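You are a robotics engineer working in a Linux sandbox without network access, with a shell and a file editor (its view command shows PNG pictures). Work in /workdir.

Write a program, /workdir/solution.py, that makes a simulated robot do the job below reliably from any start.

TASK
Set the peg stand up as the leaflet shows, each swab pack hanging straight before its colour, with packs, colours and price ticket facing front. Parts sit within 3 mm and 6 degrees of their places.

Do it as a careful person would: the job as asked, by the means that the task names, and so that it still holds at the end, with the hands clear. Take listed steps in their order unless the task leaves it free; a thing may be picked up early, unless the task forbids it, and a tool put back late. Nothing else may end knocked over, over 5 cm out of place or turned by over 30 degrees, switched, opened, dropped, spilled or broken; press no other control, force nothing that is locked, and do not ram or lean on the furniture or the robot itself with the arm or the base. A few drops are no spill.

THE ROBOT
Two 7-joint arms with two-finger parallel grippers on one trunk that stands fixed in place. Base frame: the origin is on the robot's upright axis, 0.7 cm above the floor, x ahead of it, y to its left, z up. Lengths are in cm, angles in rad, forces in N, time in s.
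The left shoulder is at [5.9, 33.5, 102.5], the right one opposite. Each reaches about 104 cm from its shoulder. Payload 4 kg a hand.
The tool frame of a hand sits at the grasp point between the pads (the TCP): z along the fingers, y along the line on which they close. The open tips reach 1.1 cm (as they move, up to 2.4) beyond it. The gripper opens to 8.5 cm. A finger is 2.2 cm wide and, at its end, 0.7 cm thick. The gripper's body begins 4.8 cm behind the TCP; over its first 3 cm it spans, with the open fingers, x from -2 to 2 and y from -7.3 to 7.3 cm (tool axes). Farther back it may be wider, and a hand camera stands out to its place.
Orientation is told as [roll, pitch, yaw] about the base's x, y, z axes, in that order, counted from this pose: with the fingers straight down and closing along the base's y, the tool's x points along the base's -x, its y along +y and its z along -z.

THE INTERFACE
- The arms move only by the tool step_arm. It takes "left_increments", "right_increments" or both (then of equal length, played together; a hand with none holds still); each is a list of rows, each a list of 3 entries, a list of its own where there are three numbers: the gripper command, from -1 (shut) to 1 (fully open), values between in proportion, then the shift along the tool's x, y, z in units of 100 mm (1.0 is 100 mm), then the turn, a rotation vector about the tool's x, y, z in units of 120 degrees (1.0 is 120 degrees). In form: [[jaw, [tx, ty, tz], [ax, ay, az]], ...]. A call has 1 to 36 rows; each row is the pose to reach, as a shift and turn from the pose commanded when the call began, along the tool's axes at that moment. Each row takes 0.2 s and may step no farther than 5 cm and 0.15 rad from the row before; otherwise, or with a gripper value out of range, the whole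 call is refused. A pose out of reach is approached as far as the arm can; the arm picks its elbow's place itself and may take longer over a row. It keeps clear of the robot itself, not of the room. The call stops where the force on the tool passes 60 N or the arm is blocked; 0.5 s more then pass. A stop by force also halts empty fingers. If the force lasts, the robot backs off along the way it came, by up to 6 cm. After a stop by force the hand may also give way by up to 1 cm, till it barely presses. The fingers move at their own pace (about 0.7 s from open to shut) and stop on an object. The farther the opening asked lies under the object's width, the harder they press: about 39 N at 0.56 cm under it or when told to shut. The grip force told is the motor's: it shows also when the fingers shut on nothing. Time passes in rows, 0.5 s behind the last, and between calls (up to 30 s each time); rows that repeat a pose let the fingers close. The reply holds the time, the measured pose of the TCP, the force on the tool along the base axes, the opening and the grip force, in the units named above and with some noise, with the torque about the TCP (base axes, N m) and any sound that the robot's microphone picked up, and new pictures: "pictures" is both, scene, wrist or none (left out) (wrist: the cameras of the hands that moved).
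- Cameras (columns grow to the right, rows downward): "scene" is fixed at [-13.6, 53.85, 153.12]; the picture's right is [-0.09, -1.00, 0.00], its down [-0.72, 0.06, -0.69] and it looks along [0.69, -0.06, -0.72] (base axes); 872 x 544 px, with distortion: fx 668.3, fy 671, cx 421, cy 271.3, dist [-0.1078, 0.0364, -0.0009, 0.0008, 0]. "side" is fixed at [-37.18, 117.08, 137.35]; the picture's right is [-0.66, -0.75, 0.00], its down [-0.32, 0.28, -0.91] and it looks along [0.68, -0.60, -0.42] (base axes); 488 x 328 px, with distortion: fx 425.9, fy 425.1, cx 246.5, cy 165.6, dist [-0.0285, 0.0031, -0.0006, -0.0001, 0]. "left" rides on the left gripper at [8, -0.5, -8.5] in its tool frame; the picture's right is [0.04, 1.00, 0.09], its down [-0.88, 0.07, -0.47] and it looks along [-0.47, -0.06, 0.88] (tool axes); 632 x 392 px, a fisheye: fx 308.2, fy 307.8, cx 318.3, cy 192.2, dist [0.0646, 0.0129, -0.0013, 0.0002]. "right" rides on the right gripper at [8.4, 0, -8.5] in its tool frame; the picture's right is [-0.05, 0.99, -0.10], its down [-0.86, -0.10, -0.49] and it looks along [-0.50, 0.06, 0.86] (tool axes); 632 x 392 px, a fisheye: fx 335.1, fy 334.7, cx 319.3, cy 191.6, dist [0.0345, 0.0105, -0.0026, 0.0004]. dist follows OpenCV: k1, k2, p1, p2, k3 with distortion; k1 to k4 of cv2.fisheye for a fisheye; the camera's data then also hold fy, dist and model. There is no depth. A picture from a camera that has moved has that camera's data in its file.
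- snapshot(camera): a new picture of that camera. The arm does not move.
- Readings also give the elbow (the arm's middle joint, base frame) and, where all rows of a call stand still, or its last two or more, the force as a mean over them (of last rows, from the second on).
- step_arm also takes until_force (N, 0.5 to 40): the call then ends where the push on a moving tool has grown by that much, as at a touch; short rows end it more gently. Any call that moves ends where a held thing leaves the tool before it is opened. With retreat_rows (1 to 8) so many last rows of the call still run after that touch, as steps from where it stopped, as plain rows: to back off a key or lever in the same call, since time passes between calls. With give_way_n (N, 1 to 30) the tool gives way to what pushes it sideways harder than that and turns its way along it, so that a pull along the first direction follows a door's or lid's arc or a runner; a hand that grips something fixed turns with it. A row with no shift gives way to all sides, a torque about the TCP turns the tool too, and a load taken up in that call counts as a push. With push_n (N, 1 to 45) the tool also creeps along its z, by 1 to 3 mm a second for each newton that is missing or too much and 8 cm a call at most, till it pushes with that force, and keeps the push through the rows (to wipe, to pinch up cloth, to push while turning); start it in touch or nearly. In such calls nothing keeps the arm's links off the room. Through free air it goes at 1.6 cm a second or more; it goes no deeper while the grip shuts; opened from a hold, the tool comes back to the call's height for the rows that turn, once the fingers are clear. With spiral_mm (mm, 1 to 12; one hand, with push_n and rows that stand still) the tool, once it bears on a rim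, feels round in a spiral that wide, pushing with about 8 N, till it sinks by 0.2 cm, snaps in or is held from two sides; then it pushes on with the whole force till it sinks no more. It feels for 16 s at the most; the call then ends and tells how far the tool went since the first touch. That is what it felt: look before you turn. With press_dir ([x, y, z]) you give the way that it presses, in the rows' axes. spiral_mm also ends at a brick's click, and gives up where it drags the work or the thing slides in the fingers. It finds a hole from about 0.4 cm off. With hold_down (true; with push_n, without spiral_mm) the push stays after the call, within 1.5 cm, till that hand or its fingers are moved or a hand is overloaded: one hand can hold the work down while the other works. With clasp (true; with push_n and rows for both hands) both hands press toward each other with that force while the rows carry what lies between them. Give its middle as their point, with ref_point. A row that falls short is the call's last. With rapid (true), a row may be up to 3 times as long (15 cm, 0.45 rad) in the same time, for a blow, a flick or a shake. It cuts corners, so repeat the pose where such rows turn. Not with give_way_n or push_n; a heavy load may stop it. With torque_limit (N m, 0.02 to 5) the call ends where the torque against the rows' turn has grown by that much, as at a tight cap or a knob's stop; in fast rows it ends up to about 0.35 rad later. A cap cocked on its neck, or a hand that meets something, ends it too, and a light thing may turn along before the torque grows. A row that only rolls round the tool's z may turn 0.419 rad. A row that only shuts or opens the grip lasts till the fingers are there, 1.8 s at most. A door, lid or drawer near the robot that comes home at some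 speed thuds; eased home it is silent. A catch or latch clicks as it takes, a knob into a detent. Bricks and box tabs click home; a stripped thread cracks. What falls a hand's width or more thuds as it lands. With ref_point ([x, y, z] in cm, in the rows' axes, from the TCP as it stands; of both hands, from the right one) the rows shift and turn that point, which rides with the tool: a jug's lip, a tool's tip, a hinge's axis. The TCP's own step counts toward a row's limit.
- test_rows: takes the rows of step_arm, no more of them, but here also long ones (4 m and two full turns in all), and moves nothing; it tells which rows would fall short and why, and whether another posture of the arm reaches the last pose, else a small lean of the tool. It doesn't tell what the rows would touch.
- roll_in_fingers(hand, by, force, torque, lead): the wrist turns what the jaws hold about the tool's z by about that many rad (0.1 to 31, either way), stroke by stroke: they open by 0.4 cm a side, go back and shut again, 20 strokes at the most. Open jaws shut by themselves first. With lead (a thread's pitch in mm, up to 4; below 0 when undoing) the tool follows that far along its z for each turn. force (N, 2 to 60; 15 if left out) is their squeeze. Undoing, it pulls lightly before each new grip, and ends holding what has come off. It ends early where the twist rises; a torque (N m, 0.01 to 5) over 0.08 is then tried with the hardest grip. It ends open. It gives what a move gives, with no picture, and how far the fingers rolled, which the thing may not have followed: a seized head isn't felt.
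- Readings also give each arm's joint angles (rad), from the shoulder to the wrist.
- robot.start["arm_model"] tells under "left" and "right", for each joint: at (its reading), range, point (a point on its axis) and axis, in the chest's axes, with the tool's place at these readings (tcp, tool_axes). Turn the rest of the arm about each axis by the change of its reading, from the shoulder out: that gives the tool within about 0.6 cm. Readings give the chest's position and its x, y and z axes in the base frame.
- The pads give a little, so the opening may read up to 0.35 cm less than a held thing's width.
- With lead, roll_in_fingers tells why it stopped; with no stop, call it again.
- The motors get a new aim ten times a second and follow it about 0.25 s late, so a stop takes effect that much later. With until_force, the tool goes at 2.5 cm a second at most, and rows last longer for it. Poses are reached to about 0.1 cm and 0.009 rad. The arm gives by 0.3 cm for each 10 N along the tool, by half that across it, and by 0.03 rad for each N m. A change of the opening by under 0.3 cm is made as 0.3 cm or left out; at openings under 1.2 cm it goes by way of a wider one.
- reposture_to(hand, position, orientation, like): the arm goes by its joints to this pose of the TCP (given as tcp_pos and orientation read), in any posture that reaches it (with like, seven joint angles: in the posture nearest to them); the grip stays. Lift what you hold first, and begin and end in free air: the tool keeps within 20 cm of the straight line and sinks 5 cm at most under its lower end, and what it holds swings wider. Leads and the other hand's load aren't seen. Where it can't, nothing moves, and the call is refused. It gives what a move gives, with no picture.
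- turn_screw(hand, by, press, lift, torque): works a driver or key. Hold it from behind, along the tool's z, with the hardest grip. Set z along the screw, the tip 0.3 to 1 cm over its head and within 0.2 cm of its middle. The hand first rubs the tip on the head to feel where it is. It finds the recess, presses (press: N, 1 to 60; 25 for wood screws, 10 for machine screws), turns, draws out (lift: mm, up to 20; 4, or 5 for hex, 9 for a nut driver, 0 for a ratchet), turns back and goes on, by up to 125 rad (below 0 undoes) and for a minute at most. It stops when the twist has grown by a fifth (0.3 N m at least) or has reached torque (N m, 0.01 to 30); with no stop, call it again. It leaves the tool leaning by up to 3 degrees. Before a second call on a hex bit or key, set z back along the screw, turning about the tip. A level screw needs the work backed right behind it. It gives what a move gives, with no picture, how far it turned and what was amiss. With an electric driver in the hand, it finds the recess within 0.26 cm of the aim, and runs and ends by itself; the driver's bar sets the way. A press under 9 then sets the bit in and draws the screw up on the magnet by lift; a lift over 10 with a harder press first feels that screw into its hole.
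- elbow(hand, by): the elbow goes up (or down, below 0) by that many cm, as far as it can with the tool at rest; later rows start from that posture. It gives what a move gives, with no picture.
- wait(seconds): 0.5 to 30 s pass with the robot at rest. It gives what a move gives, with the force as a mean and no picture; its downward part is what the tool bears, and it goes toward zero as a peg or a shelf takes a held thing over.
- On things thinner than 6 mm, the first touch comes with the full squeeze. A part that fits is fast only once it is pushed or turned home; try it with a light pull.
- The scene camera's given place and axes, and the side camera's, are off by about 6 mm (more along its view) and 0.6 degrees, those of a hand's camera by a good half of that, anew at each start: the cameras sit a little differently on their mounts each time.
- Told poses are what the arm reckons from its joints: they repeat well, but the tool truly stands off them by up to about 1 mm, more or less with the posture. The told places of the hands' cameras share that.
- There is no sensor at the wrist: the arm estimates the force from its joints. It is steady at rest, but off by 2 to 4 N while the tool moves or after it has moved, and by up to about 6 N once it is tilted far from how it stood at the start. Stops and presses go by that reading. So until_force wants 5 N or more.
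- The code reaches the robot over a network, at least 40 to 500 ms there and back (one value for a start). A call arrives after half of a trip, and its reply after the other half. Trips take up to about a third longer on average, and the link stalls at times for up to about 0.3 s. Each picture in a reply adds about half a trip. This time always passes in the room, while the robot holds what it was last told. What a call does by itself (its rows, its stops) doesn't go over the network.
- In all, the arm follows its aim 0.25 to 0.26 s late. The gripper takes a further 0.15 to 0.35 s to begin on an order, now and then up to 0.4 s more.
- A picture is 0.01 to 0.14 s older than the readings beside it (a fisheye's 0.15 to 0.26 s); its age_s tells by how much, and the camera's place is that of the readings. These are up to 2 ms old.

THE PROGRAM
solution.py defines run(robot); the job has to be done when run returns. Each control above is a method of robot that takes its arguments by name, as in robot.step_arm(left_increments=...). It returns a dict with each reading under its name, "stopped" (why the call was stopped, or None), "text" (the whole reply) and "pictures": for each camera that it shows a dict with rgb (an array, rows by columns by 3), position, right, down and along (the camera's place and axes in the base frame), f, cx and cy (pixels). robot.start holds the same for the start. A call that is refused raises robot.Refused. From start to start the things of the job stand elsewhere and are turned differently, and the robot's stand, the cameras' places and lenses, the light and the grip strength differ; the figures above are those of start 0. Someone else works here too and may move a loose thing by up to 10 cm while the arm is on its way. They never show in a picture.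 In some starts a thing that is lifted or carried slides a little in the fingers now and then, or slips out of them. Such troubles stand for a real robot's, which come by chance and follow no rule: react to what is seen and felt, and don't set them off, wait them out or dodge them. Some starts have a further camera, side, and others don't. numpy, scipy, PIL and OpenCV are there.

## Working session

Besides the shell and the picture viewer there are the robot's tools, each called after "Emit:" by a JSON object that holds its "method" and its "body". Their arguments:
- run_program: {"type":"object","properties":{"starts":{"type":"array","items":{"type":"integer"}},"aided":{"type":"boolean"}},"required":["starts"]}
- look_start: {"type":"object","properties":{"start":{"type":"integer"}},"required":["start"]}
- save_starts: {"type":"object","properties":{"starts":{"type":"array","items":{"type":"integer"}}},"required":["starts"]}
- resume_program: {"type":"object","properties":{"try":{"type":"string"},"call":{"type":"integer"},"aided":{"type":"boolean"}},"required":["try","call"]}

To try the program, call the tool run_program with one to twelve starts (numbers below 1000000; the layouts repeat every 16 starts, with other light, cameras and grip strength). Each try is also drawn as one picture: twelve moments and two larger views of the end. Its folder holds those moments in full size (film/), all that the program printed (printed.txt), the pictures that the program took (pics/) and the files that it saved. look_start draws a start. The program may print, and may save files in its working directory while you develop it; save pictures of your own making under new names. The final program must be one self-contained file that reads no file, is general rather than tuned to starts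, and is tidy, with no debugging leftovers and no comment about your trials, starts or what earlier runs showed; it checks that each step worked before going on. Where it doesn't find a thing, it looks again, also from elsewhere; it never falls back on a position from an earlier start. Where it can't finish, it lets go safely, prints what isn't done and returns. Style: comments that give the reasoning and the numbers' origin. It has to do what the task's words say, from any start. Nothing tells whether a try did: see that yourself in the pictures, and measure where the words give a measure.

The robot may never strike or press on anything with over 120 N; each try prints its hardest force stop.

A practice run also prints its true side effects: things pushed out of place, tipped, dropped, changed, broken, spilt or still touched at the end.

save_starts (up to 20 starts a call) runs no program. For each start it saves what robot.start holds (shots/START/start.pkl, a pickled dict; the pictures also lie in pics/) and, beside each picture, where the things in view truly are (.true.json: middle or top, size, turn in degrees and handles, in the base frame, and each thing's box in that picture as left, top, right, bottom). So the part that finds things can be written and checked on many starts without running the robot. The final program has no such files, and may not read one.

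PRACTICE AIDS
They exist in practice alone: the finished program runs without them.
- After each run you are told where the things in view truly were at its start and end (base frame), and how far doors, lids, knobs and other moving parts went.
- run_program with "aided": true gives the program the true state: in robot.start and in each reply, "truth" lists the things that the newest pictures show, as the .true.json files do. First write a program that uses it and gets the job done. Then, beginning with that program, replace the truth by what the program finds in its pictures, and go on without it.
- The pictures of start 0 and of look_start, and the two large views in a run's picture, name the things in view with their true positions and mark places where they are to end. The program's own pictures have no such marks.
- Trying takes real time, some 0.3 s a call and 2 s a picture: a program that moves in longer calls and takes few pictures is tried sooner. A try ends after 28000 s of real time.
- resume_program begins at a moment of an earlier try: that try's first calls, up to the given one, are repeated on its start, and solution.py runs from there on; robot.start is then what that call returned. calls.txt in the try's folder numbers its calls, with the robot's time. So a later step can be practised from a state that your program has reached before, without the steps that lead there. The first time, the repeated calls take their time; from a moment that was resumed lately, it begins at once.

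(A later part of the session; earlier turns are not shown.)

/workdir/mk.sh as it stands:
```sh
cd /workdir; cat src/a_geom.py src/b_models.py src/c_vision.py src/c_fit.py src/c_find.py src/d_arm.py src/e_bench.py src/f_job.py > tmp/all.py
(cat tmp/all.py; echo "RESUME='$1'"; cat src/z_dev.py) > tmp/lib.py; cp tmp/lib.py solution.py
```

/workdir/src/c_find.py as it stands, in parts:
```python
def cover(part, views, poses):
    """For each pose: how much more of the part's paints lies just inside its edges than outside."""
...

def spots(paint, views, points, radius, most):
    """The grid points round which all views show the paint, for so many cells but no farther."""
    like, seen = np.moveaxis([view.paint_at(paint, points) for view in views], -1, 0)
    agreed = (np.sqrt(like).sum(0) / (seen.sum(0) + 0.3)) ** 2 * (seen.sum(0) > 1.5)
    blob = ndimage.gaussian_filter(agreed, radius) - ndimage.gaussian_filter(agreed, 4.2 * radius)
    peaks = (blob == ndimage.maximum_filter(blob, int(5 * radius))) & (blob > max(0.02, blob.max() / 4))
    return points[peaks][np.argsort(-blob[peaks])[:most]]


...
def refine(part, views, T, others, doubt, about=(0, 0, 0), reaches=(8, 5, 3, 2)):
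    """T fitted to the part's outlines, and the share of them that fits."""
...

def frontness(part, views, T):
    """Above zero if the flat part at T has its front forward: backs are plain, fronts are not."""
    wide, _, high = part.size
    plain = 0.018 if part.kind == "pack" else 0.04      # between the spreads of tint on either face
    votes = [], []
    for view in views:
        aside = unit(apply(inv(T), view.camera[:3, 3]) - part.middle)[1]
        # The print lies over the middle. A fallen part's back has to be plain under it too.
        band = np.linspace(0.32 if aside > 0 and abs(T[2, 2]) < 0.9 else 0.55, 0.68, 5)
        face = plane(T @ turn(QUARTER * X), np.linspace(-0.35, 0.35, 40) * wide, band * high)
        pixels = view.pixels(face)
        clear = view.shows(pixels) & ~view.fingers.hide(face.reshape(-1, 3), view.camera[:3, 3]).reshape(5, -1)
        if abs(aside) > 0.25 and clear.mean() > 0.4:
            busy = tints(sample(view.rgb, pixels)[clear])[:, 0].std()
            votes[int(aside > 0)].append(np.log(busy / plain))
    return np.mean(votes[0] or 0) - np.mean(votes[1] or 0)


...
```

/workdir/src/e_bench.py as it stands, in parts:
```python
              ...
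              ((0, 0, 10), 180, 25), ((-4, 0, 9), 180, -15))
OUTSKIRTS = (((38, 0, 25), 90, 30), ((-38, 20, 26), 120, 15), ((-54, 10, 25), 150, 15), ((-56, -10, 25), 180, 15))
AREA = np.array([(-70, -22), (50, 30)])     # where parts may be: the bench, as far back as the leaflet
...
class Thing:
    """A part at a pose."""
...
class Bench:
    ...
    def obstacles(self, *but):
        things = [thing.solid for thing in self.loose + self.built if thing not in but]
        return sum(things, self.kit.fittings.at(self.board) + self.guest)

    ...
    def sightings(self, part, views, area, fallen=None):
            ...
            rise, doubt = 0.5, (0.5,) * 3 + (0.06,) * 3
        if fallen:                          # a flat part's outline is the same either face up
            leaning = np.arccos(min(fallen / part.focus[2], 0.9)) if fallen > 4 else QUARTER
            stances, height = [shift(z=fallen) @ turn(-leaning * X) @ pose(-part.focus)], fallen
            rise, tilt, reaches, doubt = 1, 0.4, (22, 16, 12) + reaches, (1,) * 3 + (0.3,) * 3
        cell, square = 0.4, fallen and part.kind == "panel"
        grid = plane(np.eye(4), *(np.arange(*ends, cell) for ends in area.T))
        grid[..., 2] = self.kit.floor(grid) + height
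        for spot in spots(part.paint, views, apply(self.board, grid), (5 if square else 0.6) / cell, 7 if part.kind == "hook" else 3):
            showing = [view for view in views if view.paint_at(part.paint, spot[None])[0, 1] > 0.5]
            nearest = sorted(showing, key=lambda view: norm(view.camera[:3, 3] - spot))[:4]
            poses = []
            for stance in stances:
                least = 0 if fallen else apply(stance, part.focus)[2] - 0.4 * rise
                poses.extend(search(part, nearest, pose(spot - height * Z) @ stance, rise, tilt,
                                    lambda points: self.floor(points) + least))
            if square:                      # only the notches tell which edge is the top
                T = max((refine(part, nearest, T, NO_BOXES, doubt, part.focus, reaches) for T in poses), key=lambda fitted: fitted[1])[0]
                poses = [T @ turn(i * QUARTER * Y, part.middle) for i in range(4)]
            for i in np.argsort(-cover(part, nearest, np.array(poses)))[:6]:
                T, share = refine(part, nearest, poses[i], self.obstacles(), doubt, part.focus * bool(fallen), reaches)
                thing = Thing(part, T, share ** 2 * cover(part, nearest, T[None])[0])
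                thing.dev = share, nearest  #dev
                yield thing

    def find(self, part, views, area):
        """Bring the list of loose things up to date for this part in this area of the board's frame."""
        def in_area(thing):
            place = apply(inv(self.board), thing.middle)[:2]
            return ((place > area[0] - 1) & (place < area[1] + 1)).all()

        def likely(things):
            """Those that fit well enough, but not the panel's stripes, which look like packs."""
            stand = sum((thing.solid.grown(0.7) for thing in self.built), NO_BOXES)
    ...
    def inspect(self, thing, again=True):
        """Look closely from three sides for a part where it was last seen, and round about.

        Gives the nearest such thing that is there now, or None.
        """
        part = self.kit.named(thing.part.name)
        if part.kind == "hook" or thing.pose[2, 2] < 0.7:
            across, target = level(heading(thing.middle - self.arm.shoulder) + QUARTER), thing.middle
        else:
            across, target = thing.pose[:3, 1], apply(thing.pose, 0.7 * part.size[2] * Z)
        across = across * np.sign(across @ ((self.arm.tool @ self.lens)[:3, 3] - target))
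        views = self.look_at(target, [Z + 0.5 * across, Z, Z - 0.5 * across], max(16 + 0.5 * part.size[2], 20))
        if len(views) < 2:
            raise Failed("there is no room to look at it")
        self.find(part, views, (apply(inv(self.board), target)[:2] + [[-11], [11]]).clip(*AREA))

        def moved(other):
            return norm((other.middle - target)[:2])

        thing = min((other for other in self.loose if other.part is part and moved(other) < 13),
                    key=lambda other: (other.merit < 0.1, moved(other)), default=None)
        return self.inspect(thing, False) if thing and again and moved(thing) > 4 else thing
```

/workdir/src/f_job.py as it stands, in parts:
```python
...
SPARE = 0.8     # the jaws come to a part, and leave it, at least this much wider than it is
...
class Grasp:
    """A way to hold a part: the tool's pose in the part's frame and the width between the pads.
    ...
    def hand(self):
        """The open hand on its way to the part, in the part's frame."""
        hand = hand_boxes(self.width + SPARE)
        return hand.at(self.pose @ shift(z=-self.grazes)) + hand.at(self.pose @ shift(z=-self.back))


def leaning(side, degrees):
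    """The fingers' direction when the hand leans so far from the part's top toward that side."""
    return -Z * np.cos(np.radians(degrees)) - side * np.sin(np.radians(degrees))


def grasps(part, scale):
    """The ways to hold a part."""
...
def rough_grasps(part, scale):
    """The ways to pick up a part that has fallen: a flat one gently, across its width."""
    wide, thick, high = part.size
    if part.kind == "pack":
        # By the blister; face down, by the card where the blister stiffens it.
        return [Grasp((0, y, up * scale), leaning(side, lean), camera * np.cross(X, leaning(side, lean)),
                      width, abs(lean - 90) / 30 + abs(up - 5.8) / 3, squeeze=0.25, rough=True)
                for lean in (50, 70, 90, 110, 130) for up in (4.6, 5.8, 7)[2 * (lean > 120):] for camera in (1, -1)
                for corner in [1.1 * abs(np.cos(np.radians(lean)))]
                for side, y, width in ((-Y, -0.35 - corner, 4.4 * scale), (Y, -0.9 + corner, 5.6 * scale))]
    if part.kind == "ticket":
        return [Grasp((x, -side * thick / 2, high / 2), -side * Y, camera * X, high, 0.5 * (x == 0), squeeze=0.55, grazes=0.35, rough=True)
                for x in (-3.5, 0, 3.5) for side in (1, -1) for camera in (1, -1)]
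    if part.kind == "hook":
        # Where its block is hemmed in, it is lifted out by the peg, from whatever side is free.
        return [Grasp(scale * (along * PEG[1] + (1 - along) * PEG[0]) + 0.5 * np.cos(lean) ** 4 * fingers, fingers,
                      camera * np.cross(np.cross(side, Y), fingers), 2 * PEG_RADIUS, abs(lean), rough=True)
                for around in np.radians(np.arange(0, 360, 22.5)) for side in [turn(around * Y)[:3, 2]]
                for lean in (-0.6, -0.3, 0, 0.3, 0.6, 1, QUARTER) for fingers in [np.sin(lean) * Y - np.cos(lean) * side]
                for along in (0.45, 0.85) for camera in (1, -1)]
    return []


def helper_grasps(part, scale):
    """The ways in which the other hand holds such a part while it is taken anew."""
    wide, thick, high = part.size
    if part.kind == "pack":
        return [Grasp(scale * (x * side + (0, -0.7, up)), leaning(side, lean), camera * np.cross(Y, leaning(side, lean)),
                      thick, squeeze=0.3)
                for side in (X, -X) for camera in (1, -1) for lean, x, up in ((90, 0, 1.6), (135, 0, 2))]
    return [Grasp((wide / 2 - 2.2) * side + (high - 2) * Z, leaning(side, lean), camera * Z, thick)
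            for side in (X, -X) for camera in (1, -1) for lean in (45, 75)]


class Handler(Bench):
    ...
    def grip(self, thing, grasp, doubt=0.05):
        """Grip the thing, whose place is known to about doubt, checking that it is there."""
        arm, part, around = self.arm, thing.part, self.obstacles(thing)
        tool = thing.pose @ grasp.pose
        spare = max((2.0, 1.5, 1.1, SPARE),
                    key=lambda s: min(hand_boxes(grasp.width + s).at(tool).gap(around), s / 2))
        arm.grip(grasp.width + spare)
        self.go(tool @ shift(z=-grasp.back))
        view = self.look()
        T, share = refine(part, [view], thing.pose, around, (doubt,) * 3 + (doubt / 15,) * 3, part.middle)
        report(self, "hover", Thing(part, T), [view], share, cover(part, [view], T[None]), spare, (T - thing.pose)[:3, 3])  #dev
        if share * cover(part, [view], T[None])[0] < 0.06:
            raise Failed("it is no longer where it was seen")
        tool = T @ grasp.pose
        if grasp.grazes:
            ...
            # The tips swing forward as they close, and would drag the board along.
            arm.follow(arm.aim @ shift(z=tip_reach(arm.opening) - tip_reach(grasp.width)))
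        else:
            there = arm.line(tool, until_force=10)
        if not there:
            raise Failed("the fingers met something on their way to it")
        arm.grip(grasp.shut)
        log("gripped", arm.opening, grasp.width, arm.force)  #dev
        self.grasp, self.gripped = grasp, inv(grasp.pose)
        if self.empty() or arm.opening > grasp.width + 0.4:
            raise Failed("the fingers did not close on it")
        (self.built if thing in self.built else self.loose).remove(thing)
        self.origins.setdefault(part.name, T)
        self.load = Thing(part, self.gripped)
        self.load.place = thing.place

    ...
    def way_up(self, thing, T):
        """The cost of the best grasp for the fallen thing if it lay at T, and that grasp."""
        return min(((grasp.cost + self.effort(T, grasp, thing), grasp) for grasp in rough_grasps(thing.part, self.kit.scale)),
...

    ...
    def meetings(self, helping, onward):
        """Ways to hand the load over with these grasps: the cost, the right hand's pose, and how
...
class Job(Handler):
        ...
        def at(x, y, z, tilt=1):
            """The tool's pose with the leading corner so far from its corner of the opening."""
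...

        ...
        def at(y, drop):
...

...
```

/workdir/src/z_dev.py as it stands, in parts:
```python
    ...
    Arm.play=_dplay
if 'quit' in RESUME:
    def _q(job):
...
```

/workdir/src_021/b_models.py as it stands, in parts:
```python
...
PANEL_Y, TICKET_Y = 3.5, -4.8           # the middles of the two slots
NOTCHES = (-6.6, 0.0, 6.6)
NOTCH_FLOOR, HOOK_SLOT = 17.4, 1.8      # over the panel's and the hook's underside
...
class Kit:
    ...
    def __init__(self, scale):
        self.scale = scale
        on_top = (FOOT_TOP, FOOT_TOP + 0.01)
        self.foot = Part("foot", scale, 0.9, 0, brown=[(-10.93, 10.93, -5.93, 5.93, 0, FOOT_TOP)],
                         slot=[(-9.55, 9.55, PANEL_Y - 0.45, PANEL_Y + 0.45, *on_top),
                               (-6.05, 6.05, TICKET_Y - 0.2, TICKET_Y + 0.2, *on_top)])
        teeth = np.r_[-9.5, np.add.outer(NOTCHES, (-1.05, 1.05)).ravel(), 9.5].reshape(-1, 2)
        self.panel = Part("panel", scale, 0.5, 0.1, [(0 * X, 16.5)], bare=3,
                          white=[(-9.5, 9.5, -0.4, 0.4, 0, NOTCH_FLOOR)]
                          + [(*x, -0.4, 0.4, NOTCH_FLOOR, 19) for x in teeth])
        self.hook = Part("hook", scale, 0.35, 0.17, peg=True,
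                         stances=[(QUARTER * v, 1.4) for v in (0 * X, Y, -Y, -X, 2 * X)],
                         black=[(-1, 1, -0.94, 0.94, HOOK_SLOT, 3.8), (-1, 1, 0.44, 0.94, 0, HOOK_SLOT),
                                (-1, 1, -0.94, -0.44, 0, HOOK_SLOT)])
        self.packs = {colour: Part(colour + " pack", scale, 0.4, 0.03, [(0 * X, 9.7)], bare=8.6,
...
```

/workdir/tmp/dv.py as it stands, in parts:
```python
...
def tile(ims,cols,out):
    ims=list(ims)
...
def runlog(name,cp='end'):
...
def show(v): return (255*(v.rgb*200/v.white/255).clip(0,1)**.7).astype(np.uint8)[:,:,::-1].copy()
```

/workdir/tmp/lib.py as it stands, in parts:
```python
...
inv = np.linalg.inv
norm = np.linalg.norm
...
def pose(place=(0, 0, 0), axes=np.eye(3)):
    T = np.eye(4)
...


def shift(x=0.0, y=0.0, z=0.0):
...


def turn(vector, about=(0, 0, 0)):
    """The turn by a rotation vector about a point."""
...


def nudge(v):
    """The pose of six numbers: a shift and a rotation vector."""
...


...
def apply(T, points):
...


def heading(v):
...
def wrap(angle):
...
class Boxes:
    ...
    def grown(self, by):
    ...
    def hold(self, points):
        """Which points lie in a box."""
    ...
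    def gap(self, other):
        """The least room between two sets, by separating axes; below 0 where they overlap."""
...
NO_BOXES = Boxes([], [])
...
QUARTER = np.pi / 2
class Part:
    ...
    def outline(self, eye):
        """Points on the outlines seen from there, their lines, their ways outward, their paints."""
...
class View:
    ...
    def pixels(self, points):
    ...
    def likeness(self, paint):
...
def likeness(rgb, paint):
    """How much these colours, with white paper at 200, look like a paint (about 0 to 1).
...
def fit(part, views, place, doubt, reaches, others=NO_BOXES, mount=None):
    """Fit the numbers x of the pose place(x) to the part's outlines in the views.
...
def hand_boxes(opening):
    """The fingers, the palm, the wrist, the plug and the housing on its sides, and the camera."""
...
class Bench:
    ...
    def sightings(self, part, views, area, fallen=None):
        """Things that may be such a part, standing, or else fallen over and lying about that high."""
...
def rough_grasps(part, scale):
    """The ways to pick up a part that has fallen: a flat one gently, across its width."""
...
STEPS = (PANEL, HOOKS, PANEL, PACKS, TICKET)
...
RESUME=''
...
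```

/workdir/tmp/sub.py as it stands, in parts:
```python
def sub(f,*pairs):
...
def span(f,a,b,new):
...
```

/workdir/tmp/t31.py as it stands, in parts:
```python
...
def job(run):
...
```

```bash
cd /workdir/tmp && cat > e5.py <<'E'
from sub import *
sub('c_find.py',('def spots(paint, views, points, radius, most):','def spots(paint, views, points, radius):'),
('for so many cells but no farther."""','for so many cells but no farther;\n    the clearest come first."""'),('[np.argsort(-blob[peaks])[:most]]','[np.argsort(-blob[peaks])]'))
sub('e_bench.py',('''        for spot in spots(part.paint, views, apply(self.board, grid), (5 if square else 0.6) / cell, 7 if part.kind == "hook" else 3):
''','''        found = spots(part.paint, views, apply(self.board, grid), (5 if square else 0.6) / cell)
        for spot in found[~self.kit.leaflet.at(self.board).grown(1).hold(found)][:7 if part.kind == "hook" else 3]:
'''),
('''                T = max((refine(part, nearest, T, NO_BOXES, doubt, part.focus, reaches) for T in poses), key=lambda fitted: fitted[1])[0]
''','''                poses += [poses[0] @ turn(0.22 * (a * X + b * Z), part.middle) for a in (-1, 0, 1) for b in (-1, 0, 1)]
                T = max((refine(part, nearest, T, NO_BOXES, doubt, part.focus, reaches) for T in poses), key=lambda fitted: fitted[1])[0]
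'''))
sub('f_job.py',('''                for along in (0.45, 0.85) for camera in (1, -1)]
    return []
''','''                for along in (0.45, 0.85) for camera in (1, -1)]
    # The panel is wider than the jaws, so the fingers go into the notches beside a tooth.
    return [Grasp((x * scale / 2, 0, NOTCH_FLOOR * scale + 1.35 + abs(lean - 90) / 70) + 0.4 * leaning(side, lean), leaning(side, lean),
                  camera * np.cross(X, leaning(side, lean)), (NOTCHES[2] - NOTCH_WIDTH) * scale, abs(lean - 90) / 15,
                  grazes=0.35 + abs(lean - 90) / 50, rough=True)
            for x in NOTCHES[::2] for side in (Y, -Y) for lean in (70, 90, 110, 125) for camera in (1, -1)]
'''),('''    return [Grasp((wide / 2 - 2.2) * side + (high - 2) * Z, leaning(side, lean), camera * Z, thick)
            for side in (X, -X) for camera in (1, -1) for lean in (45, 75)]
''','''    inset, leans = (2.2, (45, 75)) if part.kind == "ticket" else (3.5, (90,))
    return [Grasp((wide / 2 - inset) * side + part.middle, leaning(side, lean), camera * Z, thick)
            for side in (X, -X) for camera in (1, -1) for lean in leans]
'''),('''        spare = max((2.0, 1.5, 1.1, SPARE),
                    key=lambda s: min(hand_boxes(grasp.width + s).at(tool).gap(around), s / 2))
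''','''        spares = (SPARE,) if grasp.rough and part.kind == "panel" else (2.0, 1.5, 1.1, SPARE)
        spare = max(spares, key=lambda s: min(hand_boxes(grasp.width + s).at(tool).gap(around), s / 2))
'''),('''        self.grasp, self.gripped = grasp, inv(grasp.pose)
''','''        self.grasp, self.gripped = grasp, shift(z=(inv(arm.tool) @ tool)[2, 3]) @ inv(grasp.pose)
'''))
sub('b_models.py',('NOTCHES = (-6.6, 0.0, 6.6)','NOTCHES, NOTCH_WIDTH = (-6.6, 0.0, 6.6), 2.1'),('np.add.outer(NOTCHES, (-1.05, 1.05))','np.add.outer(NOTCHES, (-NOTCH_WIDTH / 2, NOTCH_WIDTH / 2))'))
E
python3 e5.py; cd ..; sh mk.sh; cd tmp; cat >> t44.py <<'E'
    if area is not AREA and F:
        t0=time.time(); c,g=J.way_up(F[0],F[0].pose); J.grasp=g; k=J.kit.scale
        print('    up',c,g.cost,min([m[0] for o in grasps(p,k) for h in helper_grasps(p,k) if h.hand().gap(g.hand()+o.hand())>.4 for m in J.meetings(h,o)]+[9]),time.time()-t0)
E
python3 t44.py | sed 's/np.float64//g'
```

```text
0 [((0.31), (0.94), array([-0.09,  0.06, -0.17]), -49, 103)] -49.0 103 4
    up inf 1.3333333333333333 0.6270422769213795 1.0934171676635742
0 [((0.06), (0.47), array([28.31, -2.98, -3.48]), -13, 65)] -49.0 103 6
1 [((0.28), (0.95), array([ 0.09, -0.09, -0.04]), 20, 94)] 20.0 94 4
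    up 0.7475590740790552 0.0 0.3018360634979198 1.141261100769043
1 [((0.31), (0.87), array([ 0.04, -0.06, -0.04]), 20, 94)] 20.0 94 10
2 [((0.51), (0.94), array([-0.15,  0.11, -0.11]), -4, 90)] -4.0 90 3
    up 0.2677216450868115 0.0 0.35191711089666566 1.2250096797943115
2 [((0.48), (0.86), array([-0.15,  0.13, -0.02]), -4, 89)] -4.0 90 10
3 [((0.33), (0.88), array([-0.1,  0. ,  0. ]), 110, 100)] 110.0 101 4
    up 0.9952746329565967 0.0 0.34995624794527824 1.2831776142120361
3 [((0.36), (0.88), array([-0.09, -0.01,  0.02]), 110, 100)] 110.0 101 11
5 [((0.15), (0.71), array([-0.12, -0.  ,  0.23]), 57, 90)] -34.0 107 4
    up 0.31090986637375695 0.0 0.34666061188579467 1.0489704608917236
5 [] -34.0 107 9
11 [((0.54), (0.91), array([-0.17, -0.05, -0.18]), 38, 90)] 38.0 90 4
    up 0.984103276135547 0.0 0.28866338789716883 1.5209565162658691
11 [((0.53), (0.88), array([-0.13, -0.05,  0.06]), 38, 89)] 38.0 90 11
```

```bash
cd /workdir/tmp && cat > t45.py <<'E'
from t31 import *
run='022_start5'; J=job(run); st,L=runlog(run); lib.report=lambda *a:None; p=J.kit.panel
c=apply(inv(J.board),J.loose[-1].middle)[:2]; V=[e['v'] for e in L if 'look_at' in e['tag']][-3:]; J.loose=J.loose[:-1]
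for h in (.3,1.6,3.2,5.5):
    F=list(J.sightings(p,V,c+[[-11],[11]],h)); print(h,[(round(float(x.merit),2),round(float(x.dev[0]),2),apply(inv(J.board),x.middle).round(1).tolist(),round(np.degrees(np.arccos(x.pose[2,2])))) for x in F])
print(c)
ims=[]
for v in V:
    im=show(v)
    for q in v.pixels(apply(F[0].pose,p.outline(apply(inv(F[0].pose),v.camera[:3,3]))[0])): cv2.circle(im,tuple(np.int32(q).tolist()),1,(0,0,255))
    ims.append(cv2.resize(im,None,fx=.7,fy=.7))
tile(ims,3,'a.jpg')
E
python3 t45.py
```

```text
0.3 [(0.02, 0.23, [8.6, 16.2, 1.8], 74), (0.02, 0.3, [8.5, 16.0, 2.1], 90), (0.02, 0.32, [8.6, 16.2, 1.8], 106), (0.01, 0.34, [8.6, 16.2, 1.8], 93)]
1.6 [(0.13, 0.58, [-2.0, 12.8, 2.1], 73), (0.15, 0.65, [-2.0, 12.8, 2.0], 90), (0.13, 0.7, [-2.0, 12.8, 2.0], 90), (0.14, 0.83, [-2.0, 12.8, 2.0], 107)]
3.2 [(0.15, 0.64, [-1.9, 12.6, 2.4], 73), (0.15, 0.71, [-1.9, 12.6, 2.3], 90), (0.11, 0.72, [-1.9, 12.6, 2.3], 90), (0.09, 0.88, [-1.9, 12.6, 2.3], 106)]
5.5 [(0.02, 0.22, [8.8, 15.7, 3.2], 72), (0.03, 0.33, [8.7, 16.0, 2.9], 103), (0.01, 0.29, [8.6, 16.0, 2.2], 90), (0.01, 0.33, [8.6, 16.0, 2.2], 89)]
[-3.1   0.68]
```

View /workdir/tmp/a.jpg

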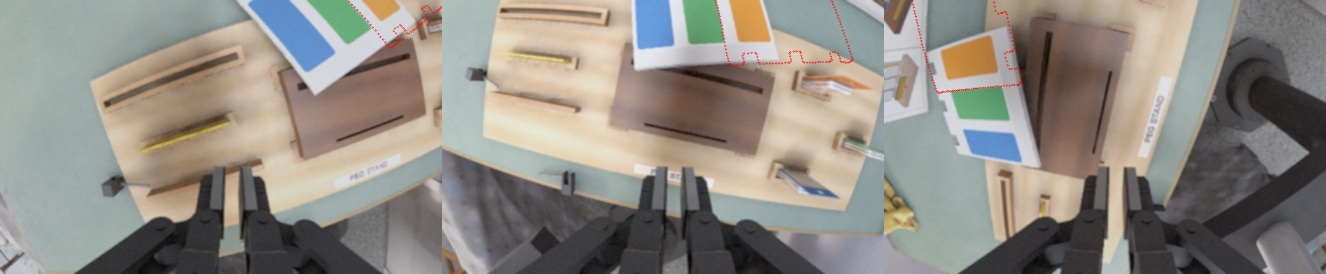

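```bash
cd /workdir/tmp && cat > e6.py <<'E'
from sub import *
span('e_bench.py','''            if square:  ''','''    def find(''','''
            def fitted(starts):
                return [refine(part, nearest, T, self.obstacles(), doubt, part.focus * bool(fallen), reaches) for T in starts]

            fits = fitted(np.array(poses)[np.argsort(-cover(part, nearest, np.array(poses)))[:6]])
            # The panel's tilt is settled first, then its top, which only the notches tell.
            for spins in ([0.22 * (a * X + b * Z) for a in (-1, 0, 1) for b in (-1, 0, 1)],
                          [i * QUARTER * Y for i in range(4)]) if square else ():
                T = max(fits, key=share_of)[0]
                fits = [max(fitted(T @ turn(spin, part.middle) for spin in spins), key=share_of)]
            for T, share in fits:
                thing = Thing(part, T, share ** 2 * cover(part, nearest, T[None])[0])
                thing.dev = share, nearest  #dev
                yield thing

''')
sub('c_find.py',('''def frontness''','''def share_of(fitted):
    return fitted[1]


def frontness'''))
sub('e_bench.py',('''        self.find(part, views, (apply(inv(self.board), target)[:2] + [[-11], [11]]).clip(*AREA))
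''','''        reach = 9 + part.size.max() / 2
        self.find(part, views, (apply(inv(self.board), target)[:2] + [[-reach], [reach]]).clip(*AREA))
'''),('moved(other) < 13','moved(other) < reach + 2'),('max(16 + 0.5 * part.size[2], 20))','''
                             max(16 + part.size[2] * (0.5 + 0.25 * abs(thing.pose[2, 1])), 20))'''),
('OUTSKIRTS = (((38, 0, 25), 90, 30), ','OUTSKIRTS = (((38, 0, 25), 90, 30), ((12, 6, 27), 90, 25), ((-10, 8, 27), 90, 25), '))
E
python3 e6.py; sed -i 's/ *$//' ../src/e_bench.py; cd ..; sh mk.sh; cd tmp; python3 t44.py | sed 's/np.float64//g' | grep -v up; cd ..; python3 - <<'E'
s=open('src/z_dev.py').read(); i=s.index("if 'quit' in RESUME")
open('src/z_dev.py','w').write(s[:i]+"if 'quit' in RESUME: STEPS=STEPS[:int(RESUME[-1])]\n")
E
sh mk.sh drop:panel:quit1
```

```text
0 [((0.32), (0.94), array([-0.09,  0.06, -0.17]), -49, 103)] -49.0 103 5
0 [] -49.0 103 8
1 [((0.28), (0.95), array([ 0.09, -0.09, -0.04]), 20, 94)] 20.0 94 6
1 [((0.31), (0.87), array([ 0.04, -0.06, -0.04]), 20, 94)] 20.0 94 13
2 [((0.51), (0.94), array([-0.15,  0.11, -0.11]), -4, 90)] -4.0 90 4
2 [((0.48), (0.86), array([-0.15,  0.13, -0.02]), -4, 89)] -4.0 90 11
3 [((0.33), (0.88), array([-0.1,  0. ,  0. ]), 110, 100)] 110.0 101 5
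3 [((0.36), (0.88), array([-0.09, -0.01,  0.02]), 110, 100)] 110.0 101 13
5 [((0.09), (0.88), array([-0.12, -0.01,  0.24]), -33, 106)] -34.0 107 5
5 [] -34.0 107 14
11 [((0.54), (0.91), array([-0.17, -0.05, -0.18]), 38, 90)] 38.0 90 6
11 [((0.53), (0.88), array([-0.13, -0.05,  0.06]), 38, 89)] 38.0 90 18
```

Emit:
{"method": "run_program", "body": {"starts": [0,1,3,11], "aided": true}}

```text
start 0: the program ran to its end; ended at 1294 s after 580 calls; force stops 0; side effects: pegs panel on the floor; picture: runs/023_start0/film.png
truly, at the start (base frame, cm): back panel middle [43.6, 68.6, 81.6], turned 131.0 degrees; peg hook middle [32.4, 43.4, 74.1], turned -29.0 degrees; blue swab pack middle [59.1, 24.1, 77.7], turned -49.0 degrees; peg hook middle [30.5, 68.1, 74.1], turned 130.0 degrees; green swab pack middle [72.3, 20.5, 77.7], turned -49.0 degrees; peg hook middle [51.3, 26.4, 74.1], turned 63.0 degrees; orange swab pack middle [70.3, 34.0, 77.7], turned -49.0 degrees; price ticket middle [38.0, 63.7, 74.1], turned 131.0 degrees; stand foot middle [52.8, 43.7, 73.5], turned -49.0 degrees; peg stand board middle [52.8, 43.7, 73.0], turned -49.0 degrees
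truly, at the end (base frame, cm): back panel middle [24.2, 26.9, -0.3], turned -101.0 degrees; peg hook middle [32.4, 43.4, 74.1], turned -29.0 degrees; blue swab pack middle [59.1, 24.1, 77.7], turned -49.0 degrees; peg hook middle [30.5, 68.1, 74.1], turned 130.0 degrees; green swab pack middle [72.3, 20.5, 77.7], turned -49.0 degrees; peg hook middle [51.8, 30.0, 73.2], turned -110.0 degrees; orange swab pack middle [70.3, 34.0, 77.7], turned -49.0 degrees; price ticket middle [38.0, 63.7, 74.1], turned 131.0 degrees
panel: the arm dropped it (dev)
panel: it was not found
panel: it was not found
panel: it was not found
panel: it was not found
panel: it was not found
panel: it was not found
panel: it was not found
panel: it was not found
panel: it was not found
Not done: panel

start 1: the program ran to its end; ended at 243 s after 113 calls; force stops 0; side effects: none; picture: runs/023_start1/film.png
truly, at the start (base frame, cm): back panel middle [39.8, 78.0, 82.1], turned 133.0 degrees; peg hook middle [37.6, 53.8, 74.7], turned -165.0 degrees; blue swab pack middle [58.3, 34.7, 78.3], turned -48.0 degrees; peg hook middle [24.1, 74.8, 74.7], turned 154.0 degrees; green swab pack middle [71.2, 31.2, 78.3], turned -48.0 degrees; peg hook middle [31.6, 57.4, 74.7], turned -35.0 degrees; orange swab pack middle [69.2, 44.4, 78.3], turned -48.0 degrees; price ticket middle [37.2, 73.2, 74.8], turned 132.0 degrees
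truly, at the end (base frame, cm): back panel middle [54.5, 56.0, 82.7], turned -48.0 degrees; peg hook middle [37.6, 53.8, 74.7], turned -165.0 degrees; blue swab pack middle [58.3, 34.6, 78.3], turned -48.0 degrees; peg hook middle [24.6, 71.8, 74.7], turned 155.0 degrees; green swab pack middle [71.2, 31.2, 78.3], turned -48.0 degrees; peg hook middle [31.6, 57.4, 74.7], turned -35.0 degrees; orange swab pack middle [69.2, 44.4, 78.3], turned -48.0 degrees; price ticket middle [37.2, 73.3, 74.8], turned 132.0 degrees; stand foot middle [52.0, 53.7, 74.1], turned -48.0 degrees; peg stand board middle [52.0, 53.8, 73.7], turned -48.0 degrees
panel: the arm dropped it (dev)
The peg stand is set up.

start 3: the program ran to its end; ended at 1442 s after 518 calls; force stops 0; side effects: pegs panel is still touched; pegs board was pushed out of place; picture: runs/023_start3/film.png
truly, at the start (base frame, cm): back panel middle [46.5, 70.4, 80.8], turned 129.0 degrees; peg hook middle [23.4, 73.1, 72.8], turned -164.0 degrees; blue swab pack middle [59.7, 28.1, 77.1], turned -51.0 degrees; peg hook middle [64.6, 50.0, 73.7], turned 19.0 degrees; green swab pack middle [72.0, 24.3, 77.1], turned -51.0 degrees; peg hook middle [44.7, 35.2, 73.7], turned -23.0 degrees; orange swab pack middle [70.6, 37.0, 77.1], turned -51.0 degrees; price ticket middle [41.0, 66.0, 73.8], turned 129.0 degrees; stand foot middle [54.4, 46.7, 73.1], turned -51.0 degrees; peg stand board middle [54.4, 46.7, 72.7], turned -51.0 degrees
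truly, at the end (base frame, cm): back panel middle [63.9, 31.5, 95.0], turned 47.0 degrees; peg hook middle [23.4, 73.1, 72.8], turned -164.0 degrees; blue swab pack middle [67.4, 23.0, 77.1], turned -57.0 degrees; peg hook middle [74.6, 44.2, 73.7], turned 12.0 degrees; green swab pack middle [79.1, 17.8, 77.1], turned -57.0 degrees; peg hook middle [44.1, 36.1, 72.0], turned -163.0 degrees; orange swab pack middle [79.2, 30.6, 77.1], turned -57.0 degrees; price ticket middle [53.3, 62.9, 73.7], turned 123.0 degrees; stand foot middle [64.3, 42.0, 73.1], turned -57.0 degrees; peg stand board middle [64.2, 42.0, 72.7], turned -57.0 degrees; peg stand leaflet middle [93.7, 53.4, 84.3], turned -50.0 degrees
panel: the arm stopped in row 8 (left hand): the held thing left the tool; the commanded pose is now the measured one
panel: the arm stopped in row 10 (left hand): the held thing left the tool; the commanded pose is now the measured one
panel: it did not stay as it was put
panel: it did not stay as it was put
panel: it did not stay as it was put
panel: it did not stay as it was put
panel: it did not stay as it was put
panel: the right hand did not close on it
panel: the right hand did not close on it
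panel: the right hand did not close on it
Stopped: the panel could not be put down
Not done: panel

start 11: the program ran to its end; ended at 1062 s after 436 calls; force stops 0; side effects: none; picture: runs/023_start11/film.png
truly, at the start (base frame, cm): back panel middle [32.0, 75.0, 83.2], turned 130.0 degrees; peg hook middle [24.6, 55.2, 75.7], turned 2.0 degrees; blue swab pack middle [52.0, 32.6, 79.4], turned -46.0 degrees; peg hook middle [22.9, 72.4, 75.7], turned -138.0 degrees; green swab pack middle [65.1, 29.4, 79.4], turned -46.0 degrees; peg hook middle [33.3, 46.2, 75.7], turned -91.0 degrees; orange swab pack middle [62.7, 42.8, 79.4], turned -46.0 degrees; price ticket middle [29.4, 70.9, 75.8], turned 134.0 degrees; stand foot middle [44.9, 51.7, 75.1], turned -46.0 degrees; peg stand board middle [44.9, 51.7, 74.7], turned -46.0 degrees
truly, at the end (base frame, cm): back panel middle [6.8, 80.7, 73.8], turned 94.0 degrees; peg hook middle [24.6, 55.2, 75.7], turned 2.0 degrees; blue swab pack middle [52.0, 32.6, 79.4], turned -46.0 degrees; peg hook middle [22.9, 72.4, 75.7], turned -138.0 degrees; green swab pack middle [65.1, 29.4, 79.4], turned -46.0 degrees; peg hook middle [33.3, 46.2, 75.7], turned -91.0 degrees; orange swab pack middle [62.7, 42.8, 79.4], turned -46.0 degrees; price ticket middle [29.4, 70.9, 75.8], turned 134.0 degrees
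panel: the arm dropped it (dev)
panel: the right hand did not close on it
panel: the right hand did not close on it
panel: the right hand did not close on it
panel: the right hand did not close on it
panel: it was not found
panel: it was not found
panel: it was not found
panel: it was not found
panel: it was not found
Not done: panel
```

```bash
cd /workdir; for s in 0 11; do echo "== $s"; sed -n '/DROPPED/,$p' runs/023_start$s/dbg.txt | grep -vE '^ +\[|plan |found (hook|.*pack|ticket)|reposture' | cut -c1-190 | head -32; done
```

```text
== 0
[44 97s] DROPPED panel 27 27 [ 0.028 -0.09   5.984]
[46 100s]    >> None ['heard: thud, thud, thud']
[46 100s] TROUBLE panel the arm dropped it (dev)
[48 103s] ===== panel 1
[109 235s] TROUBLE panel it was not found
[111 257s] ===== panel 2
[167 368s] TROUBLE panel it was not found
[169 392s] ===== panel 3
[225 501s] TROUBLE panel it was not found
[227 524s] ===== panel 4
[284 633s] TROUBLE panel it was not found
[287 654s] ===== panel 0
[343 761s] TROUBLE panel it was not found
[345 780s] ===== panel 1
[401 890s] TROUBLE panel it was not found
[403 911s] ===== panel 2
[459 1019s] TROUBLE panel it was not found
[461 1040s] ===== panel 3
[517 1147s] TROUBLE panel it was not found
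[519 1168s] ===== panel 4
[575 1272s] TROUBLE panel it was not found
[580 1294s] END
[580 1294s] CHECKPOINT end cpu 372
== 11
[46 98s] DROPPED panel 12 27 [-13.297   3.222   7.056]
[48 102s] TROUBLE panel the arm dropped it (dev)
[50 104s] ===== panel 1
[56 110s] #11 found panel m0.64 [-14.53   3.08   2.97] [70.6 67.  66.7] 0.908 [0.64, 0.64, 0.64] ERR [ 0.   -0.13 -0.13] yaw 40/40.0 tilt 90/90
[62 128s] #12 found panel m0.43 [-14.48   2.96   3.06] [71.8 66.8 67.4] 0.748 [0.43, 0.43, 0.43] ERR [ 0.05 -0.24 -0.13] yaw 40/40.0 tilt 91/90
[62 128s] chosen 0 inf None
[65 142s] #13 hover panel m1.00 [-14.56   2.99   3.06] [71.6 66.7 67.4] 0.721 [0.558] 0.8 [-0.031  0.074 -0.008] ERR [-0.02 -0.21 -0.11] yaw 40/40.0 tilt 90/90
[66 149s]    >> stopped in row 32 (left hand): the force on the to []
[66 149s] grazed [0.005 0.044 0.053]
[68 151s] gripped 4.44 4.493 [-0.7 -0.6  1.1]
[70 154s] #14 load panel m0.58 [-14.72   3.     5.88] [71.8 66.5 67.5] [-0.17 -0.02  0.21] [ 0.1 -0.2 -0.1] 0 4.44 ERR [-0.32 -0.21  1.42] yaw 40/40.0 tilt 90/79
[70 154s] hand over 0.444 -90.0 [[0.9, 0.3, -0.2, 20.0], [0.2, 0.0, 1.0, -10.0], [0.3, -1.0, 0.0, 26.0]]
[70 154s] low way 12 30.371
[72 159s] #15 load panel m0.38 [ 9.32 -3.5  23.88] [54.6 65.7 84. ] [-0.16 -0.    0.1 ] [ 0.1 -1.1 -0.1] 0 4.44 ERR [-1.43 -0.44  2.73] yaw 54/54.0 tilt 76/55
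[78 179s] helper 0.0 0.799 [ 0.3  1.1 -2.7]
[81 194s] TROUBLE panel the right hand did not close on it
[82 196s] ===== panel 2
[82 196s] hand over 0.444 -90.0 [[0.9, 0.3, -0.2, 20.0], [0.2, 0.0, 1.0, -10.0], [0.3, -1.0, 0.0, 26.0]]
[82 196s] low way 2 32.316
[84 199s] #16 load panel m0.30 [ 9.42 -3.42 23.56] [54.1 65.  84.3] [-0.17 -0.01  0.16] [ 0.  -1.2 -0. ] 0 4.44 ERR [-1.63 -0.53  2.84] yaw 54/55.0 tilt 75/53
[90 218s] helper 0.0 0.799 [ 1.  -2.5 -3.7]
[93 233s] TROUBLE panel the right hand did not close on it
[94 234s] ===== panel 3
[94 234s] hand over 0.444 -90.0 [[0.9, 0.3, -0.2, 20.0], [0.2, 0.0, 1.0, -10.0], [0.3, -1.0, 0.0, 26.0]]
[94 234s] low way 2 32.292
[96 237s] #17 load panel m0.33 [ 9.41 -3.47 23.46] [53.9 64.7 84.6] [-0.15 -0.01  0.13] [ 0.1 -1.1 -0.1] 0 4.44 ERR [-1.66 -0.56  2.9 ] yaw 54/55.0 tilt 75/52
[102 256s] helper 0.0 0.799 [-0.9 -2.9 -2.2]
[105 272s] TROUBLE panel the right hand did not close on it
[106 273s] ===== panel 4
[106 273s] hand over 0.444 -90.0 [[0.9, 0.3, -0.2, 20.0], [0.2, 0.0, 1.0, -10.0], [0.3, -1.0, 0.0, 26.0]]
[106 273s] low way 2 32.308
[108 276s] #18 load panel m0.33 [ 9.46 -3.45 23.45] [53.9 64.7 84.7] [-0.15  0.    0.17] [ 0.1 -1.1 -0.1] 0 4.44 ERR [-1.69 -0.47  3.  ] yaw 54/55.0 tilt 75/52
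```

```bash
cd /workdir; sed -n '/gripped/,$p' runs/023_start3/dbg.txt | grep -vE '^ +\[|plan |found (hook|.*pack|ticket)|reposture|chosen' | cut -c1-190 | head -48
```

```text
[43 107s] gripped 0.76 0.752 [-1.2  2.6  1. ]
[45 110s] #10 load panel m0.96 [-23.43   8.74   2.96] [   0.    -0.6 -179.9] [-0.01 -0.05 -0.13] [-0.   0.4  0.1] 0 0.76 ERR [-0.05 -0.08  0.01] yaw 129/129.0 tilt 0/0
[45 110s] low way 26 23.849
[46 113s]    >> stopped in row 8 (left hand): the held thing left the tool; the commanded pose is now the measured one []
[46 113s] TROUBLE panel the arm stopped in row 8 (left hand): the held thing left the tool; the commanded pose is now the measured one
[48 116s] ===== panel 1
[54 126s] #11 found panel m0.15 [-23.48   0.55   4.41] [  -0.6 -143.4  108.6] 0.777 [0.15, 0.15] ERR [-0.03 -0.07 -0.08] yaw 129/129.0 tilt 106/106
[60 145s] #12 found panel m0.32 [-23.49   0.62   4.52] [  -0.7 -143.4  108.5] 0.93 [0.32, 0.32, 0.32] ERR [-0.06 -0.    0.02] yaw 129/129.0 tilt 106/106
[63 158s] #13 hover panel m1.00 [-23.46   0.66   4.41] [  -0.4 -143.3  108.5] 0.915 [0.224] 0.8 [ 0.054  0.006 -0.105] ERR [-0.03  0.04 -0.08] yaw 129/129.0 tilt 106/106
[64 166s]    >> stopped in row 30 (left hand): the force on the to []
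[64 166s] grazed [ 0.026 -0.019 -0.028]
[66 169s] gripped 4.2 4.228 [-1.4  0.9 -0.2]
[68 172s] #14 load panel m0.91 [-23.49   0.95   6.05] [  -0.5 -138.9  114. ] [ 0.12 -0.02  0.16] [ 0.  -4.3  0.1] 0 4.2 ERR [ 0.02 -0.04  0.04] yaw 129/129.0 tilt 101/101
[68 172s] hand over 0.55 90.0 [[-1.0, -0.3, -0.1, 20.0], [-0.1, -0.0, 1.0, -10.0], [-0.3, 1.0, 0.0, 26.0]]
[68 172s] low way 19 25.64
[69 178s]    >> stopped in row 10 (left hand): the held thing left the tool; the commanded pose is now the measured one []
[69 178s] TROUBLE panel the arm stopped in row 10 (left hand): the held thing left the tool; the commanded pose is now the measured one
[71 181s] ===== panel 2
[77 192s] #15 found panel m0.29 [-10.41   7.38   4.41] [  -7.8 -140.2  106.1] 0.908 [0.29, 0.29, 0.29] ERR [-0.   -0.07  0.02] yaw 123/123.0 tilt 106/106
[83 208s] #16 found panel m0.31 [-10.46   7.4    4.43] [  -8.4 -140.3  106.5] 0.922 [0.31, 0.31, 0.31] ERR [-0.04 -0.05  0.05] yaw 123/123.0 tilt 106/106
[83 208s] drag [-0.975 -5.92   0.   ] [[-0.3, 0.9, 0.1, -11.9], [0.8, 0.4, -0.4, 0.1], [-0.4, -0.0, -0.9, 5.2]]
[86 226s]    >> stopped in row 15 (left hand): the force on the to []
[87 230s] dragged [0.2 0.7 4.1] [-0.984 -6.007 -1.283]
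[94 242s] #17 found panel m0.35 [-10.64   5.99   3.92] [  -8.3 -138.5  108.4] 0.925 [0.35, 0.35, 0.35] ERR [-0.11 -0.1   0.  ] yaw 123/123.0 tilt 104/104
[100 260s] #18 found panel m0.31 [-10.64   6.     3.96] [  -8.5 -138.5  108.5] 0.921 [0.31] ERR [-0.11 -0.08  0.05] yaw 123/123.0 tilt 104/104
[100 260s] drag [ 2.116 -5.615  0.   ] [[0.6, 0.8, 0.0, -12.0], [0.8, -0.6, 0.0, -6.0], [0.0, 0.0, -1.0, 3.8]]
[103 277s]    >> stopped in row 16 (left hand): the force on the to []
[104 281s] dragged [-1.   1.6  0.1] [ 2.132 -5.696 -1.194]
[111 292s] #19 found panel m0.33 [-10.59   5.97   3.86] [  -8.  -138.2  108.5] 0.909 [0.33, 0.33, 0.33] ERR [-0.01 -0.04 -0.03] yaw 123/123.0 tilt 104/104
[117 312s] #20 found panel m0.31 [-10.63   5.95   3.95] [  -8.4 -138.4  108.6] 0.928 [0.31, 0.31, 0.31] ERR [-0.03 -0.06  0.05] yaw 123/123.0 tilt 104/104
[117 312s] drag [ 2.116 -5.615  0.   ] [[0.6, 0.8, 0.0, -12.0], [0.8, -0.6, 0.0, -6.1], [0.0, 0.0, -1.0, 3.8]]
[120 329s]    >> stopped in row 16 (left hand): the force on the to []
[121 333s] dragged [0.  3.8 1.4] [ 2.136 -5.524 -1.169]
[128 344s] #21 found panel m0.33 [-10.56   5.93   3.83] [  -8.  -137.9  108.7] 0.897 [0.33, 0.33] ERR [ 0.02 -0.09  0.07] yaw 123/123.0 tilt 104/104
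[134 364s] #22 found panel m0.34 [-10.63   5.9    3.9 ] [  -8.4 -138.4  108.7] 0.935 [0.34, 0.34, 0.34] ERR [-0.03 -0.11  0.11] yaw 123/123.0 tilt 104/104
[134 364s] drag [ 2.116 -5.615  0.   ] [[0.6, 0.8, 0.0, -12.0], [0.8, -0.6, 0.0, -6.2], [0.0, 0.0, -1.0, 3.7]]
[137 381s]    >> stopped in row 15 (left hand): the force on the to []
[138 385s] dragged [0.4 1.6 3.8] [ 2.12  -5.632 -1.178]
[145 396s] #23 found panel m0.33 [-10.56   5.85   3.84] [  -8.2 -138.1  108.8] 0.921 [0.33, 0.33, 0.33] ERR [-0.04 -0.11  0.08] yaw 123/123.0 tilt 104/104
[151 418s] #24 found panel m0.33 [-10.59   5.83   3.91] [  -8.3 -138.4  108.6] 0.936 [0.33, 0.33, 0.33] ERR [-0.07 -0.12  0.11] yaw 123/123.0 tilt 104/104
[151 418s] drag [ 2.116 -5.615  0.   ] [[0.6, 0.8, 0.0, -12.0], [0.8, -0.6, 0.0, -6.2], [0.0, 0.0, -1.0, 3.7]]
[154 435s]    >> stopped in row 16 (left hand): the force on the to []
[155 439s] dragged [0.5 1.3 4.4] [ 2.071 -5.625 -1.166]
[162 451s] #25 found panel m0.31 [-10.54   5.8    3.82] [  -8.1 -138.   108.8] 0.892 [0.31, 0.31, 0.31] ERR [ 0.03 -0.07  0.06] yaw 123/123.0 tilt 104/104
[168 469s] #26 found panel m0.32 [-10.57   5.79   3.83] [  -8.4 -138.3  108.8] 0.93 [0.32, 0.32] ERR [ 0.   -0.09  0.05] yaw 123/123.0 tilt 104/104
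[168 469s] TROUBLE panel it did not stay as it was put
[170 478s] ===== panel 3
[176 488s] #27 found panel m0.31 [-10.57   5.79   3.87] [  -8.3 -138.3  108.7] 0.934 [0.31, 0.31] ERR [ 0.01 -0.09  0.09] yaw 123/123.0 tilt 104/104
```

```bash
cd /workdir/tmp; sed -n '/DROPPED/,$p' ../runs/023_start1/dbg.txt | grep -E 'load|helper|hover|gripped|tap' | cut -c1-170 | head -9; cat > t46.py <<'E'
from t31 import *
ims=[]
for run,ns in (('023_start11',(70,72,108)),('023_start3',(68,))):
  J=job(run); st,L=runlog(run); p=J.kit.panel; k=J.kit.scale
  for n in ns:
    e=[e for e in L if e['n']==n][0]; v=e['v']; t=[t for t in e['truth'] if 'panel' in t['name']][0]
    g=min(rough_grasps(p,k),key=lambda g:g.cost+norm(apply(v.tool@inv(g.pose),p.middle)-t['centre'])+abs(wrap(heading((v.tool@inv(g.pose))[:3,0])-np.radians(t['yaw']))))
    out=[]
    for a in np.arange(-.75,.8,.15):
        start=turn(a*Y,1.8*Z)@inv(g.pose)
        x,share=fit(p,[v],lambda x:v.tool@nudge(x)@start,(0.2, 0.05, 0.2, 0.003, 0.05, 0.003), (16, 12, 8, 5, 3, 2))
        out.append('%d:%.2f'%(np.degrees(np.arccos((v.tool@nudge(x)@start)[2,2])),share))
    print(n,t['tilt'],*out); ims.append(cv2.resize(show(v),None,fx=.6,fy=.6))
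run='023_start11'; st,L=runlog(run); c=np.array([[6.8,80.7,74.2]])
E=sorted([e for e in L if e['n']>125],key=lambda e:norm(e['v'].pixels(c)[0]-(316,160)))
v=E[0]['v']; ims.append(cv2.resize(show(v),None,fx=.6,fy=.6)); ims.append(cv2.resize(np.dstack([v.likeness('white')*255]*3).astype(np.uint8),None,fx=.6,fy=.6)); print(E[0]['n'])
tile(ims,3,'a.jpg')
E
python3 t46.py
```

```text
[63 140s] #13 hover panel m1.00 [-15.86   4.37   4.87] [-46.2 -98.1  80.6] 0.947 [0.333] 0.8 [ 0.005  0.035 -0.024] ERR [-0.09  0.09  0.08] yaw 73/73.0 tilt 96/96
[66 149s] gripped 4.4 4.395 [ 0.4 -0.1  1.5]
[68 152s] #14 load panel m0.93 [-15.93   4.29   7.57] [-46.5 -96.8  81.5] [-0.08 -0.02 -0.01] [-0.3 -1.   0.5] 0 4.4 ERR [-0.05  0.05 -0.04] yaw 72/72.0 tilt 95/95
[70 158s] #15 load panel m0.74 [27.78 -0.45 25.77] [-63.9 -75.4  76.7] [-0.02 -0.05 -0.04] [-0.5 -2.   0.5] 1 4.4 ERR [0.02 0.04 0.07] yaw 51/51.0 tilt 89/89
[76 175s] helper 0.76 0.781 [-2.  -2.1  2.3]
[84 188s] #16 hover panel m1.00 [20.83 -1.68 16.83] [-10.6 -11.7  99.1] 0.778 [0.31] 2.0 [ 0.076 -0.034 -0.06 ] ERR [ 0.    0.03 -0.02] yaw 51/51.0 tilt 14/14
[86 193s] gripped 0.76 0.781 [ 1.1 -0.3  1.4]
[90 205s] #17 load panel m0.87 [20.69 -1.67 16.84] [-10.3 -11.7  99.4] [ 0.01 -0.07  0.01] [ 0.2  0.1 -0.1] 0 0.76 ERR [-0.03 -0.05  0.1 ] yaw 52/52.0 tilt 14/14
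[95 216s] tap 0.029 [-0.8  0.9  0.4]
70 79 134:0.47 124:0.48 116:0.56 107:0.56 99:0.59 90:0.58 79:0.83 79:0.84 66:0.48 56:0.43 46:0.38
72 55 97:0.35 88:0.34 80:0.37 71:0.40 62:0.41 55:0.65 47:0.32 38:0.31 29:0.29 22:0.17 14:0.05
108 52 96:0.31 87:0.30 78:0.32 69:0.36 62:0.35 52:0.67 48:0.31 36:0.27 28:0.26 21:0.16 14:0.04
68 101 63:0.29 71:0.29 78:0.30 101:0.90 101:0.91 101:0.91 111:0.39 122:0.40 131:0.43 141:0.06 149:0.09
126
```

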